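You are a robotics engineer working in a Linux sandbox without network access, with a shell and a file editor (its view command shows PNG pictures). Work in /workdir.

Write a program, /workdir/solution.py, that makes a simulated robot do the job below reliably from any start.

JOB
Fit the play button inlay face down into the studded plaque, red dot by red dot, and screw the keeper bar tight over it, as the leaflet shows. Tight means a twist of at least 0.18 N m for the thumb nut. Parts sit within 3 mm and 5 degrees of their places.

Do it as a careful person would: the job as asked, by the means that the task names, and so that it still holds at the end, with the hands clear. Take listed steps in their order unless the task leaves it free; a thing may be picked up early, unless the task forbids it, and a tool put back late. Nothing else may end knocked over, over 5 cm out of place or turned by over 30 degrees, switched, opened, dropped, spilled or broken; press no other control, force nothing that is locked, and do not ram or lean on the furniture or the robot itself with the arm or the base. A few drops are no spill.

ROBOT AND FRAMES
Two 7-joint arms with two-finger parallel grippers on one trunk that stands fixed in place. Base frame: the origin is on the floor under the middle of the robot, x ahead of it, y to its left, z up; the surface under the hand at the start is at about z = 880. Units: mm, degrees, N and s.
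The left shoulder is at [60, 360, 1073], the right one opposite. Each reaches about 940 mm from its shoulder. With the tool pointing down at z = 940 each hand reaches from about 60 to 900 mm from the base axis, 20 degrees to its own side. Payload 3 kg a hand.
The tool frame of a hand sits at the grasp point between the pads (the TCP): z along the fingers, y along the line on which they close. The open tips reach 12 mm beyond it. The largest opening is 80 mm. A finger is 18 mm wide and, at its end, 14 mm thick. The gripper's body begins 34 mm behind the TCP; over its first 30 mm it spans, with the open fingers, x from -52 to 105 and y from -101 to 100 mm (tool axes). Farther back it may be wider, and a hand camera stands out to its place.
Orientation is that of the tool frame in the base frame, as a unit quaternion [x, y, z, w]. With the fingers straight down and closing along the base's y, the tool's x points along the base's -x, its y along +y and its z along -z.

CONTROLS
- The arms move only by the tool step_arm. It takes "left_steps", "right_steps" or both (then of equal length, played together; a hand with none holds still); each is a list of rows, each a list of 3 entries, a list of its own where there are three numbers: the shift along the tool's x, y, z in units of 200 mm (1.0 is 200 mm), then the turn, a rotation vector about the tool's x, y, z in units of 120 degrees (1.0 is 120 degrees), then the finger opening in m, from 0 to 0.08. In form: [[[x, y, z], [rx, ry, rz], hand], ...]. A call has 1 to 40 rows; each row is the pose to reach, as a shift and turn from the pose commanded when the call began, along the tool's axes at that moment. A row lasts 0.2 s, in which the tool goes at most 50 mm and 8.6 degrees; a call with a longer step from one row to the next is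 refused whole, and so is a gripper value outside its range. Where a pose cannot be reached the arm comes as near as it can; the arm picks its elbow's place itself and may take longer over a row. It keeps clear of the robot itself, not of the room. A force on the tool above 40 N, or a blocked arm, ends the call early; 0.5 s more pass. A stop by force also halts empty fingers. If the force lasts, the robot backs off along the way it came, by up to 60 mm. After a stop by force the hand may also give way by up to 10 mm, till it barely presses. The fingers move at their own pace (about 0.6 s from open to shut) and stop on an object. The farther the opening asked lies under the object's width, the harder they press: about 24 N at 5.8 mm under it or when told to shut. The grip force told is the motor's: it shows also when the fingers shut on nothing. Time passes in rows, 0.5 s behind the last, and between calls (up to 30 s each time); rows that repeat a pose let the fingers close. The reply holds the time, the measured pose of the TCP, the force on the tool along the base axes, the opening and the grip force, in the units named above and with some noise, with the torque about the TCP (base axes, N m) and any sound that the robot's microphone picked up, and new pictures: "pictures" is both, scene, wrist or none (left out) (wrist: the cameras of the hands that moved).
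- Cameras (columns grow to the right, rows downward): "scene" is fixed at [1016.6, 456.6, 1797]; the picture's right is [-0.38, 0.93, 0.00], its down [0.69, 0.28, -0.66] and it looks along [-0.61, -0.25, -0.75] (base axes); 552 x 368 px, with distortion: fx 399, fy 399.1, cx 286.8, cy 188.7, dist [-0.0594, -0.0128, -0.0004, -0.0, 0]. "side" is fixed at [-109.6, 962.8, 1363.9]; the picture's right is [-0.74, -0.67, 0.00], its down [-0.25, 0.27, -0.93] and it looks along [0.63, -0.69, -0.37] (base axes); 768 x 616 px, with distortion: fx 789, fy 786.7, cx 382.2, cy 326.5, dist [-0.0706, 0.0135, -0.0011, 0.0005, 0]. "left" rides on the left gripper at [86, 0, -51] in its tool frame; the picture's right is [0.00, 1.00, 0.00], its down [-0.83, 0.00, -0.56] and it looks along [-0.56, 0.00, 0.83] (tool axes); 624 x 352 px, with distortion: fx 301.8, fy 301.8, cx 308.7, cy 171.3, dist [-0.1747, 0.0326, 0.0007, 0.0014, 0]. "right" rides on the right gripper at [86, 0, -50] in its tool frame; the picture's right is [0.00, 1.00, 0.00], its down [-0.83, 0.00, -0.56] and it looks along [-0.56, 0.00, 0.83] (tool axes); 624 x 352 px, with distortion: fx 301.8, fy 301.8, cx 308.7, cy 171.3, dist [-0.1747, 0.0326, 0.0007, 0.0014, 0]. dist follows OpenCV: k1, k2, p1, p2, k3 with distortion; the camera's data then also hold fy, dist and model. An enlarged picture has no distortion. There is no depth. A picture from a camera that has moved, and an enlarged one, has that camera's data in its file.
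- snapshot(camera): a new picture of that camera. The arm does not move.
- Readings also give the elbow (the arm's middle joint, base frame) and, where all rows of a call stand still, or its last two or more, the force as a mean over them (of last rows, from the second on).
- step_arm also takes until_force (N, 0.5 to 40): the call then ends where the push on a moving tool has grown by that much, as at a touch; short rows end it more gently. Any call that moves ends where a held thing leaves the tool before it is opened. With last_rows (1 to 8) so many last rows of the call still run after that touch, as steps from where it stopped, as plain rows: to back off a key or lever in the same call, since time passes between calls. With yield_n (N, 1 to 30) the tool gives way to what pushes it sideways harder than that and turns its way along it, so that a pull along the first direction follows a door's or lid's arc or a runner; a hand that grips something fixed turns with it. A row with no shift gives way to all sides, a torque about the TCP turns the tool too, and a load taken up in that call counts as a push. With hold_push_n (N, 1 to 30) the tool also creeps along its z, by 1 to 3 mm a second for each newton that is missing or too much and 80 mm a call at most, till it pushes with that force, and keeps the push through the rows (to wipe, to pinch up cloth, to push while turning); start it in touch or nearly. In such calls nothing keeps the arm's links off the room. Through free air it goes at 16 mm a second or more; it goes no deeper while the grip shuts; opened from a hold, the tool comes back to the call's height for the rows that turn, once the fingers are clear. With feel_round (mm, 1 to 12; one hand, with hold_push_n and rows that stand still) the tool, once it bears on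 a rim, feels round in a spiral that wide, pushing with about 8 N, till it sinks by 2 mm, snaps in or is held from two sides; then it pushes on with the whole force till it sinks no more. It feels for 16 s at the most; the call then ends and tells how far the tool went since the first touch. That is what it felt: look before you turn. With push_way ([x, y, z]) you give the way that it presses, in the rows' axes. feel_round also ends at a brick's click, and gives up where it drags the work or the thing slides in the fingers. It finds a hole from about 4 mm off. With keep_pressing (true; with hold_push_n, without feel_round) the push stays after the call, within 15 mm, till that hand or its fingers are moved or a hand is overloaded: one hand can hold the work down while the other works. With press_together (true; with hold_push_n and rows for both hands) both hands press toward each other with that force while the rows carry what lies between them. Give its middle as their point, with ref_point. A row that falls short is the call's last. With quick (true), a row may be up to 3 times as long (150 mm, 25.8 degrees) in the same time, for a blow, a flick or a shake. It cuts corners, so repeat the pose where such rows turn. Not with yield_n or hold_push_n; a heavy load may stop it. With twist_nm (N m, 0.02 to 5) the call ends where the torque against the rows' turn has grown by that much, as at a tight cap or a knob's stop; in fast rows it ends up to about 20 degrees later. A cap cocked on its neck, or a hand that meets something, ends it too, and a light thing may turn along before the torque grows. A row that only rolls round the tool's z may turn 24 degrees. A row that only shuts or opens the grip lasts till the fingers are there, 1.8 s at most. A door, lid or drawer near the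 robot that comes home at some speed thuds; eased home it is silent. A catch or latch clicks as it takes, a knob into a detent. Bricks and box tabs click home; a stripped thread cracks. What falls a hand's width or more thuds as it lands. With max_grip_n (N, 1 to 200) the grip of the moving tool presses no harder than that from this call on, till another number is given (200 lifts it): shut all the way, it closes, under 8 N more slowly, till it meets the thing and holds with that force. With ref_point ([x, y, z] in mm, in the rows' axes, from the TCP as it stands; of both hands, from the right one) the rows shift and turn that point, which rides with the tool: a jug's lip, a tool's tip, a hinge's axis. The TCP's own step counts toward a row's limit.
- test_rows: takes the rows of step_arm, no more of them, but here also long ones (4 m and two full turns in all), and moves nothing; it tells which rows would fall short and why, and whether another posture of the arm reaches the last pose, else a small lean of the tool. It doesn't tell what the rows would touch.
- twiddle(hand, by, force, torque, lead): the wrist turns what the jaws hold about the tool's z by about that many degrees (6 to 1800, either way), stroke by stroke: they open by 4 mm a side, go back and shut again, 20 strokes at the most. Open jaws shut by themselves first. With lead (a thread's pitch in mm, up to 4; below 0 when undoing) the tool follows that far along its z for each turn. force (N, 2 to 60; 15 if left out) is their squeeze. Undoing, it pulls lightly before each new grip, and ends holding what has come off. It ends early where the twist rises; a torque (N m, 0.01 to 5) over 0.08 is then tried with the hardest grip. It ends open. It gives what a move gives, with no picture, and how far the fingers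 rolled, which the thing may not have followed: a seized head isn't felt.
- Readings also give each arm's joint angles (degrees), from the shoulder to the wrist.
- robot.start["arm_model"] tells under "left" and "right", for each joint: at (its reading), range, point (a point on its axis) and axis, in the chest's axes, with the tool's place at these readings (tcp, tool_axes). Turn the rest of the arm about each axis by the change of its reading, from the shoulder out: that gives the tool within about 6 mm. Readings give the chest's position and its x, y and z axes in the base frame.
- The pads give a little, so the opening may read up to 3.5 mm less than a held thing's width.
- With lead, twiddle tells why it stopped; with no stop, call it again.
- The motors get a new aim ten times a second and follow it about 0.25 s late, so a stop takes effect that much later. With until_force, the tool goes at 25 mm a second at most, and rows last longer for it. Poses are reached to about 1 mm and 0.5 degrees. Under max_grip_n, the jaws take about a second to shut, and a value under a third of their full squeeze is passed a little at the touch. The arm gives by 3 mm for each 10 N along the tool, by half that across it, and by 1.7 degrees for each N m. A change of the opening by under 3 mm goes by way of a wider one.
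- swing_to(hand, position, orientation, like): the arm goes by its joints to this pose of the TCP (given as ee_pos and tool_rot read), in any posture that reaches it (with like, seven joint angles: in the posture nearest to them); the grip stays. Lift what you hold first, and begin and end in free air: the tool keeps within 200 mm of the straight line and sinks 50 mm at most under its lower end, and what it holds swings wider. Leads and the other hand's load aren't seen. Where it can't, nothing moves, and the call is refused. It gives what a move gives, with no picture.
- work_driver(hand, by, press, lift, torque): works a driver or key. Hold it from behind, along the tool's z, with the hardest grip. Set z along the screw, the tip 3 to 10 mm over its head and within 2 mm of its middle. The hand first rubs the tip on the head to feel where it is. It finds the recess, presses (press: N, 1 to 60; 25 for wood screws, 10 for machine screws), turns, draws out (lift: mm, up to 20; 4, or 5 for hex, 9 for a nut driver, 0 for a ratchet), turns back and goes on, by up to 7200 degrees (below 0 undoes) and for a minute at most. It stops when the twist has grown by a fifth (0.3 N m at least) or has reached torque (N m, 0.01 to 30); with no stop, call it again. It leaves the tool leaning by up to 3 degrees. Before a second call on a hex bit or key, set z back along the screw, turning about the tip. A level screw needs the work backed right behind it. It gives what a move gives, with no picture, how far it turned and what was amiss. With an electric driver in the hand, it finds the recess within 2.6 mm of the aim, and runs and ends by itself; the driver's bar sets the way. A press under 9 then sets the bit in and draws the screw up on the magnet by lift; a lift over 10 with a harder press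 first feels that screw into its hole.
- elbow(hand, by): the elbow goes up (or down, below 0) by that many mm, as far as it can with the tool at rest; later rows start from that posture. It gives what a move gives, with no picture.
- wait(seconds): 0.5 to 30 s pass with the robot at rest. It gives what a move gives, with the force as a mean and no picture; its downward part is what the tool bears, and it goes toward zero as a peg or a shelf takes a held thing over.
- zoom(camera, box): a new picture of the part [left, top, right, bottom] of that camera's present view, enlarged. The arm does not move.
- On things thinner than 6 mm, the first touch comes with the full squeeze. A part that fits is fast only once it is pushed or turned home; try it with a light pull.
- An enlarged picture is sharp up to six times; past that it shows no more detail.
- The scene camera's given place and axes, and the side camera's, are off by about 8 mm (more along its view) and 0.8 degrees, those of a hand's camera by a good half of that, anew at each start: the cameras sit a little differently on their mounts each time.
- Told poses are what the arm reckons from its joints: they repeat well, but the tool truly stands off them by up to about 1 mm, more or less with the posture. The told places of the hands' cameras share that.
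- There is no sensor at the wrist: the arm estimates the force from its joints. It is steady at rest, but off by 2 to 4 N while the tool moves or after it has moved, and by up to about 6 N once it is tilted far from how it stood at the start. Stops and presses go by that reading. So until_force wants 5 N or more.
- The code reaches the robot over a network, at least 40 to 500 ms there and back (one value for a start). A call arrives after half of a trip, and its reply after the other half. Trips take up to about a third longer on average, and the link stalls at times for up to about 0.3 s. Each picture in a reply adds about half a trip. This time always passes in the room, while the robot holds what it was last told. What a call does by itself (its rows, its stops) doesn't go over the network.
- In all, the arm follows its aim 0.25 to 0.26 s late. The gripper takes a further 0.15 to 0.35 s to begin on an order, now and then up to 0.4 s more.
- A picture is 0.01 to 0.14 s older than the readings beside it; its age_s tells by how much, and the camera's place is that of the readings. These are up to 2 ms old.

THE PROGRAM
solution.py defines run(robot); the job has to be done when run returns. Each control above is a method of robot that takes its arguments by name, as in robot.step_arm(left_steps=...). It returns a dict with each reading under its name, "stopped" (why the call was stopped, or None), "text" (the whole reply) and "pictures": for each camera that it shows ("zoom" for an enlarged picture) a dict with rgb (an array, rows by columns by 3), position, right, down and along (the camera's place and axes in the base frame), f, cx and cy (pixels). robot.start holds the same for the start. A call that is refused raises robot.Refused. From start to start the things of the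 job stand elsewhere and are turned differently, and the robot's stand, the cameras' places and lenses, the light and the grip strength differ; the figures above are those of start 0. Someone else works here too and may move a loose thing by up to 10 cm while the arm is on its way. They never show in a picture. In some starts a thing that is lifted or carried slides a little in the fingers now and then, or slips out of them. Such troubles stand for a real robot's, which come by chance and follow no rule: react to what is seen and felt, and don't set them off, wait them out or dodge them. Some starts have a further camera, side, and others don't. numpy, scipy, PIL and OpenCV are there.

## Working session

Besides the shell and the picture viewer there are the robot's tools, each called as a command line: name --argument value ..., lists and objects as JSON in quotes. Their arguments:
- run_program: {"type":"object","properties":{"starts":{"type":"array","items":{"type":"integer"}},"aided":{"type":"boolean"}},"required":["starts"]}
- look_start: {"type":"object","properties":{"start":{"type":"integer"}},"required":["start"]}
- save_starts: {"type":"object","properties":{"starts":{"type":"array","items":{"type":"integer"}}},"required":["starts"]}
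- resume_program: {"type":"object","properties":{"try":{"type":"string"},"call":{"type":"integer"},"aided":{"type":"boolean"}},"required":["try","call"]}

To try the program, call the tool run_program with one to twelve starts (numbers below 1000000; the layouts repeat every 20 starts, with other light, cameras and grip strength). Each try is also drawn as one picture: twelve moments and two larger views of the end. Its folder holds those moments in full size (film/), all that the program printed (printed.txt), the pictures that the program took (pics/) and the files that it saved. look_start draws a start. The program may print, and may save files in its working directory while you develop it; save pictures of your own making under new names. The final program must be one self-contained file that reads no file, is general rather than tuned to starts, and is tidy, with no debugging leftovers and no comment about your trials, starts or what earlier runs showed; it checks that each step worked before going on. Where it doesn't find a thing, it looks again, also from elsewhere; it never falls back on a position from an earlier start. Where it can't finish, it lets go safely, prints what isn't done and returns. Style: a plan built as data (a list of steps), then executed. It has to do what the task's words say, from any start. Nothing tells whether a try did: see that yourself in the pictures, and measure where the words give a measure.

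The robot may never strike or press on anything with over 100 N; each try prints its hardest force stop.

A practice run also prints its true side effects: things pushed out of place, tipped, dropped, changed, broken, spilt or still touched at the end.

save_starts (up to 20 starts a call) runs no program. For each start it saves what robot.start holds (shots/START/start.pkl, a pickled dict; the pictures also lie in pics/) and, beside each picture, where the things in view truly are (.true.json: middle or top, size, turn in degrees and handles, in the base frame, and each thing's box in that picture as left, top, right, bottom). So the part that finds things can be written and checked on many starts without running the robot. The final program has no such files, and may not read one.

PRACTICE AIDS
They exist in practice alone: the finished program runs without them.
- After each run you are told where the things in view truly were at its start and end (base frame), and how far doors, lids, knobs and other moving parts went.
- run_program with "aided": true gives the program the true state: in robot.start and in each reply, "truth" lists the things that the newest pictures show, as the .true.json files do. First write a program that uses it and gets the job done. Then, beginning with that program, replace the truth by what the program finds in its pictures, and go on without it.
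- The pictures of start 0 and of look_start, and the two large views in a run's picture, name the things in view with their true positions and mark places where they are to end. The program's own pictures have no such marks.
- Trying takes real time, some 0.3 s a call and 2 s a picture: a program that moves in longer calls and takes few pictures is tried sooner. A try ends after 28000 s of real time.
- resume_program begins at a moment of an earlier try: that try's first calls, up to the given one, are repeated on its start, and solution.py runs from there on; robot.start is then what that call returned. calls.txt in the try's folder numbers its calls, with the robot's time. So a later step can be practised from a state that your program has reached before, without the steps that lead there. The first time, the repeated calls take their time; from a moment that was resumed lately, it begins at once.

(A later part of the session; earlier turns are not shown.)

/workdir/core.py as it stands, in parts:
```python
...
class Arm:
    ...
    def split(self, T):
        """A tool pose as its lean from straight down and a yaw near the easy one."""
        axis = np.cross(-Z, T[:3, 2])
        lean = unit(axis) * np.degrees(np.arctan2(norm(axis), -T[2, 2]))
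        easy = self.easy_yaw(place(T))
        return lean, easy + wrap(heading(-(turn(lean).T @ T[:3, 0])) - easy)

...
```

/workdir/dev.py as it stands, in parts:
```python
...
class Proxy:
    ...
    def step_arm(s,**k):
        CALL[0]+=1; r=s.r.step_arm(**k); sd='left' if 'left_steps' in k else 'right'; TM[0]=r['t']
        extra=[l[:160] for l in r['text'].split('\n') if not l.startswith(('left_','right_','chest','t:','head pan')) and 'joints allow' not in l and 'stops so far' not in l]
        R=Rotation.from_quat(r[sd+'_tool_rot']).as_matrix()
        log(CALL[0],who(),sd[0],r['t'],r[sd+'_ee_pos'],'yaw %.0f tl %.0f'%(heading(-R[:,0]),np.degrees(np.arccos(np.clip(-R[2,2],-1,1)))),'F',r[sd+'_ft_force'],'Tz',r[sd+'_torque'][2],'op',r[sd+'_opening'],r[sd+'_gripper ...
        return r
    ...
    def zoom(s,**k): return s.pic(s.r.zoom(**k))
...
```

```bash
cd /workdir; sed -n 288,490p runs/027_start208/dbg.txt | grep -E "stroke>roll|STROKE|straddle|gap" | cut -c1-190 | awk 'NR<=60' | sed -E 's/stroke>//; s/ j7.*lag/ lag/'; grep twiddle runs/005_start0/printed.txt runs/008_start5/printed.txt runs/008_start5/dbg.txt 2>/dev/null | cut -c1-400 | head
```

```text
187 tighten>gap>travel>move r 353.2 [631.2, 24.5, 971.8] yaw 90 tl 0 F [-0.5, 0.3, -0.7] Tz 0.14 op 34.3 0.0 lag [ 0.6 -1.   0.1]
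   FIT45 c188 tighten>gap>measure_plaque plaque [630.9 -31.5 913.7] yaw 0.2 tilt 0.0 q 0.94 s 76
   FIT46 c189 tighten>gap>measure_seat thumb nut [630.7  25.5 936.7] yaw 0.2 tilt 0.4 q 0.83 s 40
190 tighten>straddle>travel>move r 358.2 [631.7, 24.4, 971.8] yaw -151 tl 0 F [-0.7, -0.6, 0.0] Tz 0.09 op 34.3 0.1 lag [ 1.  -1.1  0.1]
191 tighten>straddle>settle>move r 359.3 [632.2, 24.6, 962.3] yaw -151 tl 0 F [-0.7, -0.5, -0.2] Tz 0.16 op 34.3 0.0 lag [ 1.5 -0.9  0.1]
192 tighten>straddle>settle>move r 360.4 [630.8, 25.3, 962.0] yaw -151 tl 0 F [-0.8, -0.8, -0.8] Tz 0.08 op 34.3 0.0 lag [ 1.2 -0.9 -0.2]
193 tighten>straddle>feel r 362.1 [630.8, 25.4, 946.5] yaw -151 tl 0 F [-0.6, -0.3, 1.1] Tz 0.1 op 34.3 0.1 lag [ 1.2 -0.8  0.3]
195 tighten>screw>roll r 366.3 [631.3, 25.0, 945.5] yaw -51 tl 0 F [-1.0, 1.1, 0.4] Tz 0.01 op 24.2 22.3 lag [ 1.7 -1.2  0.1]
   STROKE 260 -0.03 nutyaw -16.0 z 937.0 plaque [-90.0]
199 tighten>screw>roll r 374.8 [631.0, 25.2, 944.9] yaw -51 tl 0 F [1.0, 3.2, -1.1] Tz 0.13 op 24.2 21.7 lag [ 1.4 -1.   0.2]
   STROKE 260 0.02 nutyaw 92.0 z 936.0 plaque [-90.0]
203 tighten>screw>roll r 383.8 [630.8, 25.5, 944.1] yaw -51 tl 0 F [-1.9, 2.0, 1.2] Tz 0.05 op 24.2 22.0 lag [ 1.2 -0.7  0.1]
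   STROKE 260 -0.02 nutyaw -159.0 z 935.0 plaque [-90.0]
207 tighten>screw>roll r 393.1 [631.0, 25.0, 943.5] yaw -51 tl 0 F [-1.5, 1.3, -0.9] Tz 0.21 op 24.2 22.4 lag [ 1.4 -1.2  0.2]
   STROKE 260 -0.01 nutyaw -52.0 z 934.0 plaque [-90.0]
211 tighten>screw>roll r 401.5 [630.9, 25.3, 942.6] yaw -51 tl 0 F [-0.7, 1.5, -0.5] Tz 0.14 op 24.2 22.3 lag [ 1.3 -0.9  0.1]
   STROKE 260 0.04 nutyaw 56.0 z 934.0 plaque [-90.0]
215 tighten>screw>roll r 411.1 [630.9, 25.6, 941.8] yaw -51 tl 0 F [-1.5, 0.3, -0.9] Tz 0.08 op 24.2 21.8 lag [ 1.3 -0.6 -0. ]
   STROKE 260 -0.06 nutyaw 165.0 z 933.0 plaque [-90.0]
219 tighten>screw>roll r 419.2 [631.0, 25.0, 941.1] yaw -51 tl 0 F [-1.0, 1.0, -1.3] Tz 0.15 op 24.2 22.0 lag [ 1.4 -1.2 -0. ]
   STROKE 260 -0.06 nutyaw -88.0 z 932.0 plaque [-90.0]
223 tighten>screw>roll r 428.7 [630.8, 25.6, 940.4] yaw -51 tl 0 F [-1.7, 1.1, 0.1] Tz 0.23 op 24.2 21.6 lag [ 1.2 -0.6  0. ]
   STROKE 260 0.01 nutyaw 21.0 z 932.0 plaque [-90.0]
227 tighten>screw>roll r 437.1 [631.3, 25.0, 939.4] yaw -51 tl 0 F [-0.8, 1.5, -0.8] Tz 0.15 op 24.2 22.0 lag [ 1.7 -1.2 -0.3]
   STROKE 260 0.05 nutyaw 129.0 z 931.0 plaque [-90.0]
231 tighten>screw>roll r 444.0 [631.9, 26.0, 939.4] yaw 166 tl 0 F [2.2, 1.9, -0.7] Tz 0.13 op 24.7 22.3 j7 -120 ['stopped in row 4 (right hand): the torque grew by the amount asked; 
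   STROKE 260 0.04 nutyaw 97.0 z 931.0 plaque [-89.0]
235 tighten>roll r 451.3 [631.0, 26.3, 938.9] yaw 109 tl 0 F [1.0, -0.8, -1.6] Tz 0.15 op 25.2 22.0 lag [-0.9  0.3 -0.2]
   STROKE 100 0.12 nutyaw 91.0 z 931.0 plaque [-91.0]
238 tighten><genexpr>><genexpr>>roll r 455.1 [631.2, 26.3, 939.1] yaw 102 tl 0 F [-0.3, -0.7, 0.4] Tz 0.08 op 25.2 22.4 lag [-0.7  0.3 -0. ]
   STROKE 6.5 0.02 nutyaw 91.0 z 931.0 plaque [-91.0]
241 tighten><genexpr>><genexpr>>roll r 458.4 [631.2, 26.3, 939.1] yaw 96 tl 0 F [-0.3, -0.5, -0.8] Tz -0.06 op 24.7 21.5 lag [-0.7  0.3  0. ]
   STROKE 6.5 -0.09 nutyaw 91.0 z 931.0 plaque [-91.0]
244 tighten><genexpr>><genexpr>>roll r 461.9 [631.2, 26.3, 939.0] yaw 90 tl 0 F [-0.8, -0.6, -1.0] Tz 0.15 op 24.4 22.3 lag [-0.7  0.3 -0.1]
   STROKE 6.5 0.09 nutyaw 90.0 z 931.0 plaque [-91.0]
247 tighten><genexpr>><genexpr>>roll r 465.4 [631.2, 26.4, 939.1] yaw 83 tl 0 F [-0.2, -0.4, -0.6] Tz 0.26 op 24.7 22.1 lag [-0.7  0.4  0. ]
   STROKE 6.5 0.09 nutyaw 88.0 z 931.0 plaque [-91.0]
250 tighten><genexpr>><genexpr>>roll r 468.8 [631.3, 26.5, 939.2] yaw 77 tl 0 F [-0.3, 0.3, -0.5] Tz 0.26 op 25.2 21.5 lag [-0.6  0.5  0.2]
   STROKE 6.5 0.14 nutyaw 87.0 z 931.0 plaque [-91.0]
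253 tighten><genexpr>><genexpr>>roll r 472.3 [631.2, 26.5, 939.2] yaw 70 tl 0 F [1.0, 1.8, 0.4] Tz 0.17 op 25.5 23.0 lag [-0.7  0.5  0.2]
   STROKE 6.5 0.08 nutyaw 87.0 z 931.0 plaque [-91.0]
256 tighten><genexpr>><genexpr>>roll r 476.2 [630.9, 26.3, 939.2] yaw 63 tl 0 F [-1.1, 0.0, 0.2] Tz 0.18 op 25.2 21.7 lag [-1.   0.3  0.2]
   STROKE 6.5 0.05 nutyaw 87.0 z 931.0 plaque [-91.0]
259 tighten><genexpr>><genexpr>>roll r 479.9 [631.0, 26.4, 939.1] yaw 57 tl 0 F [0.3, 0.2, -0.2] Tz -0.04 op 24.7 22.4 lag [-0.9  0.4  0.1]
   STROKE 6.5 -0.11 nutyaw 87.0 z 931.0 plaque [-91.0]
262 tighten><genexpr>><genexpr>>roll r 483.4 [630.9, 26.3, 939.1] yaw 50 tl 0 F [-1.4, -0.1, -0.8] Tz 0.12 op 24.4 22.1 lag [-1.   0.3  0.1]
   STROKE 6.5 0.08 nutyaw 86.0 z 931.0 plaque [-91.0]
265 tighten><genexpr>><genexpr>>roll r 486.9 [631.0, 26.4, 939.2] yaw 44 tl 0 F [0.4, -0.1, -1.1] Tz 0.28 op 24.7 22.5 lag [-0.9  0.4  0.3]
   STROKE 6.5 0.20 nutyaw 85.0 z 931.0 plaque [-91.0]
267 tighten>gap>travel>move r 490.5 [630.0, 24.9, 972.2] yaw 90 tl 0 F [-0.8, -0.4, -2.0] Tz 0.04 op 34.6 0.0 lag [-0.7 -0.6  0.5]
   FIT47 c268 tighten>gap>measure_plaque plaque [630.4 -31.2 913.9] yaw -0.7 tilt 0.0 q 0.93 s 76
   FIT48 c269 tighten>gap>measure_seat thumb nut [631.1  25.8 930.2] yaw -0.7 tilt 0.3 q 0.77 s 36
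270 tighten>straddle>travel>move r 495.3 [630.3, 25.2, 971.9] yaw -151 tl 0 F [0.0, 0.2, -0.9] Tz 0.12 op 34.6 0.1 lag [-0.8 -0.6  0. ]
271 tighten>straddle>settle>move r 496.6 [630.1, 25.3, 955.6] yaw -151 tl 0 F [-0.4, -0.3, 0.2] Tz 0.24 op 34.6 0.1 lag [-1.  -0.5 -0.1]
272 tighten>straddle>feel r 498.3 [629.9, 25.5, 939.7] yaw -151 tl 0 F [1.7, -0.1, -1.4] Tz 0.05 op 34.6 0.0 lag [-1.2 -0.3  0. ]
274 tighten>screw>roll r 501.6 [630.4, 25.5, 939.7] yaw 118 tl 0 F [-1.4, 0.6, -1.0] Tz 0.27 op 24.4 22.0 j7 -76 ['stopped in row 5 (right hand): the torque grew by the amount asked; 
   STROKE 260 0.12 nutyaw 84.0 z 931.0 plaque [-91.0]
278 tighten>roll r 509.5 [630.6, 24.9, 939.9] yaw 109 tl 1 F [-0.3, 1.0, -0.6] Tz 0.31 op 25.0 22.1 lag [ 0.2 -0.6  0.5]
   STROKE 100 0.19 nutyaw 83.0 z 931.0 plaque [-91.0]
281 tighten><genexpr>><genexpr>>roll r 513.2 [630.4, 25.2, 939.9] yaw 103 tl 0 F [0.1, 0.7, -0.2] Tz 0.18 op 25.2 21.5 lag [ 0.  -0.3  0.5]
runs/005_start0/printed.txt:twiddle t 88.6 [579.3, -37.7, 945.6] F [0.6, 0.1, -0.2] T [-0.04, 0.0, -0.02] op 40.3 0.1 stop None ['fingers rolled: 360.0', 'strokes: 3']
runs/005_start0/printed.txt:twiddle t 152.0 [579.3, -38.0, 942.2] F [0.5, -0.2, 0.7] T [0.24, 0.04, 0.02] op 40.7 0.0 stop None ['fingers rolled: 970.0', 'strokes: 6']
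runs/005_start0/printed.txt:twiddle t 214.6 [579.6, -38.0, 940.4] F [0.4, -0.1, 0.9] T [0.18, 0.21, 0.09] op 40.3 0.0 stop None ['fingers rolled: 900.0', 'strokes: 6']
runs/005_start0/printed.txt:twiddle t 263.2 [579.2, -37.1, 938.8] F [1.7, -1.0, 0.5] T [0.16, 0.18, -0.09] op 39.1 0.1 stop the twist at the wrist rose to the torque asked for ['fingers rolled: 389.0', 'strokes: 5', 'stopped: the twist at the wrist rose to the torque asked for']
runs/005_start0/printed.txt:twiddle t 309.2 [579.6, 76.2, 945.3] F [1.2, -0.7, 1.4] T [0.16, 0.13, 0.04] op 39.5 0.1 stop None ['fingers rolled: 360.0', 'strokes: 3']
runs/005_start0/printed.txt:twiddle t 379.8 [580.4, 76.7, 942.4] F [0.8, 0.1, 1.0] T [0.19, 0.25, 0.01] op 38.4 0.0 stop None ['fingers rolled: 960.0', 'strokes: 6']
runs/005_start0/printed.txt:twiddle t 446.1 [580.6, 76.6, 941.9] F [1.0, 0.0, 1.5] T [0.07, 0.31, 0.07] op 38.4 0.1 stop the twist at the wrist rose to the torque asked for ['fingers rolled: 580.0', 'strokes: 6', 'stopped: the twist at the wrist rose to the torque asked for']
```

```bash
cd /workdir; cat > solution.py <<'E'
import numpy as np
def run(robot):
    def nut(r):
        n=[t for t in r.get('truth') or [] if t['name']=='thumb nut']
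        n=min(n,key=lambda t:np.linalg.norm(np.subtract(t['centre'],r['right_ee_pos']))) if n else None
        p=[t['yaw'] for t in r.get('truth') or [] if t['name']=='studded plaque']
        return (n and n['yaw'],p)
    def rows(deg,step,op,**k):
        n=int(abs(deg)/step)+1
        return robot.step_arm(right_steps=[[[0,0,0],[0,0,deg*i/n/120],op] for i in range(1,n+1)],**k)
    def grip(op,**k): return robot.step_arm(right_steps=[[[0,0,0],[0,0,0],op]],**k)
    def extra(r): return [l[:170] for l in r['text'].split('\n') if not l.startswith(('left_','right_','chest','t:','head pan')) and 'joints allow' not in l and 'stops so far' not in l]
    r=robot.zoom(camera='right',box=[200,100,420,330]); r=rows(-120,23.9,0.035); print('start',nut(r),r['right_joint angles'][6])
    for name,step,k in (('slow',7,{}),('slow',7,{}),('fast',23.9,{}),('fast',23.9,{}),('fast',23.9,{})):
        grip(0,max_grip_n=200); r=rows(200,step,0,**k); g=r['right_gripper_force']; e=extra(r); grip(0.035); r=rows(-200,23.9,0.035); print(name,nut(r),g,e)
    for tq in (0.25,0.35):
        r=robot.twiddle(hand='right',by=120,force=60,torque=tq,lead=1); print('twiddle',tq,nut(r),r['right_gripper_force'],extra(r))
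E
```

```text
(no output)
```

resume_program --try "027_start208" --call 516 --aided true

```text
start 208: the program ran to its end; ended at 898 s after 24 calls; force stops 0; side effects: none; picture: runs/028_start208/film.png
truly, at the start (base frame, mm): play button inlay middle [605.0, 145.0, 908.0], turned -90.0 degrees; keeper bar middle [654.0, -258.0, 899.0], turned -94.0 degrees; thumb nut middle [729.0, -242.0, 886.0], turned -74.0 degrees; thumb nut middle [549.0, -333.0, 886.0], turned 48.0 degrees; paint pyramid middle [676.0, -480.0, 903.0], turned -91.0 degrees; studded plaque middle [605.0, -30.0, 918.0], turned -90.0 degrees; button kit board middle [605.0, -30.0, 892.0], turned -90.0 degrees; painted plaque middle [739.0, -523.0, 936.0], turned -90.0 degrees; mixing cup middle [775.0, 65.0, 908.0], turned -90.0 degrees; paint pyramid middle [693.0, -585.0, 903.0], turned -79.0 degrees; paint pyramid middle [798.0, -470.0, 903.0], turned -52.0 degrees; resin mould middle [790.0, 225.0, 888.0], turned -90.0 degrees; glue gun switch middle [943.0, 115.0, 1001.0], slid to 0.0 (shut 0.0, open 8.0); hot glue gun middle [924.0, 115.0, 949.0], turned 180.0 degrees; paint pyramid middle [817.0, -584.0, 903.0], turned -82.0 degrees; glue gun trigger middle [929.0, 115.0, 935.0], slid to -0.0 (shut 0.0, open 10.0)
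truly, at the end (base frame, mm): play button inlay middle [630.0, -31.0, 910.0], turned -91.0 degrees; keeper bar middle [629.0, -31.0, 920.0], turned -91.0 degrees; thumb nut middle [629.0, -88.0, 931.0], turned 16.0 degrees; thumb nut middle [631.0, 26.0, 931.0], turned 79.0 degrees; studded plaque middle [605.0, -31.0, 918.0], turned -91.0 degrees; button kit board middle [605.0, -31.0, 892.0], turned -90.0 degrees; mixing cup middle [775.0, 65.0, 908.0], turned -90.0 degrees; resin mould middle [790.0, 225.0, 888.0], turned -90.0 degrees; cork mat middle [850.0, -125.0, 882.0], turned -88.0 degrees; glue gun trigger middle [929.0, 115.0, 935.0], slid to -0.0 (shut 0.0, open 10.0); hot glue gun middle [924.0, 115.0, 949.0], turned 180.0 degrees; glue gun switch middle [943.0, 115.0, 1001.0], slid to 0.0 (shut 0.0, open 8.0); play button leaflet middle [633.0, 521.0, 1013.0], turned -93.0 degrees; resin bottle middle [950.0, 235.0, 946.0], turned -80.0 degrees; lid middle [950.0, 235.0, 1008.0], turned -80.0 degrees; opal play button middle [1040.0, -85.0, 887.0], turned -92.0 degrees
truly, parts that move: glue gun switch slides from 0 (shut) to 8 (open) mm: 0 at the start, 0 to 0 on the way, 0 at the end; glue gun trigger slides from 0 (shut) to 10 (open) mm: -0 at the start, -0 to -0 on the way, -0 at the end
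start (79.0, [-91.0]) -129.0
slow (79.0, [-91.0]) 21.8 []
slow (79.0, [-91.0]) 22.5 []
fast (79.0, [-91.0]) 21.7 []
fast (79.0, [-91.0]) 22.1 []
fast (79.0, [-91.0]) 21.8 []
twiddle 0.25 (79.0, [-91.0]) 0.2 ['fingers rolled: 22.0', 'strokes: 2', 'stopped: the twist at the wrist rose to the torque asked for']
twiddle 0.35 (79.0, [-91.0]) 0.1 ['fingers rolled: 120.0', 'strokes: 2']
```

```bash
cd /workdir; cp solution.py exp_tw.py; cp good_024.py solution.py
```

```text
(no output)
```

```bash
cd /workdir; cp core.py solution.py; python3 -m py_compile solution.py && echo compiled; awk 'length>120{print FILENAME": "FNR": "length}' solution.py; python3 -m pyflakes solution.py 2>&1 | head; grep -nE "open\(|pickle|truth|/workdir|import " solution.py; grep -niE "start [0-9]|trial|earlier run|debug" solution.py
```

```text
compiled
python3.13: No module named pyflakes
8:from contextlib import suppress
9:from dataclasses import dataclass
10:from itertools import product
12:import cv2
13:import numpy as np
14:from numpy.linalg import inv, norm
15:from scipy.spatial.transform import Rotation
```

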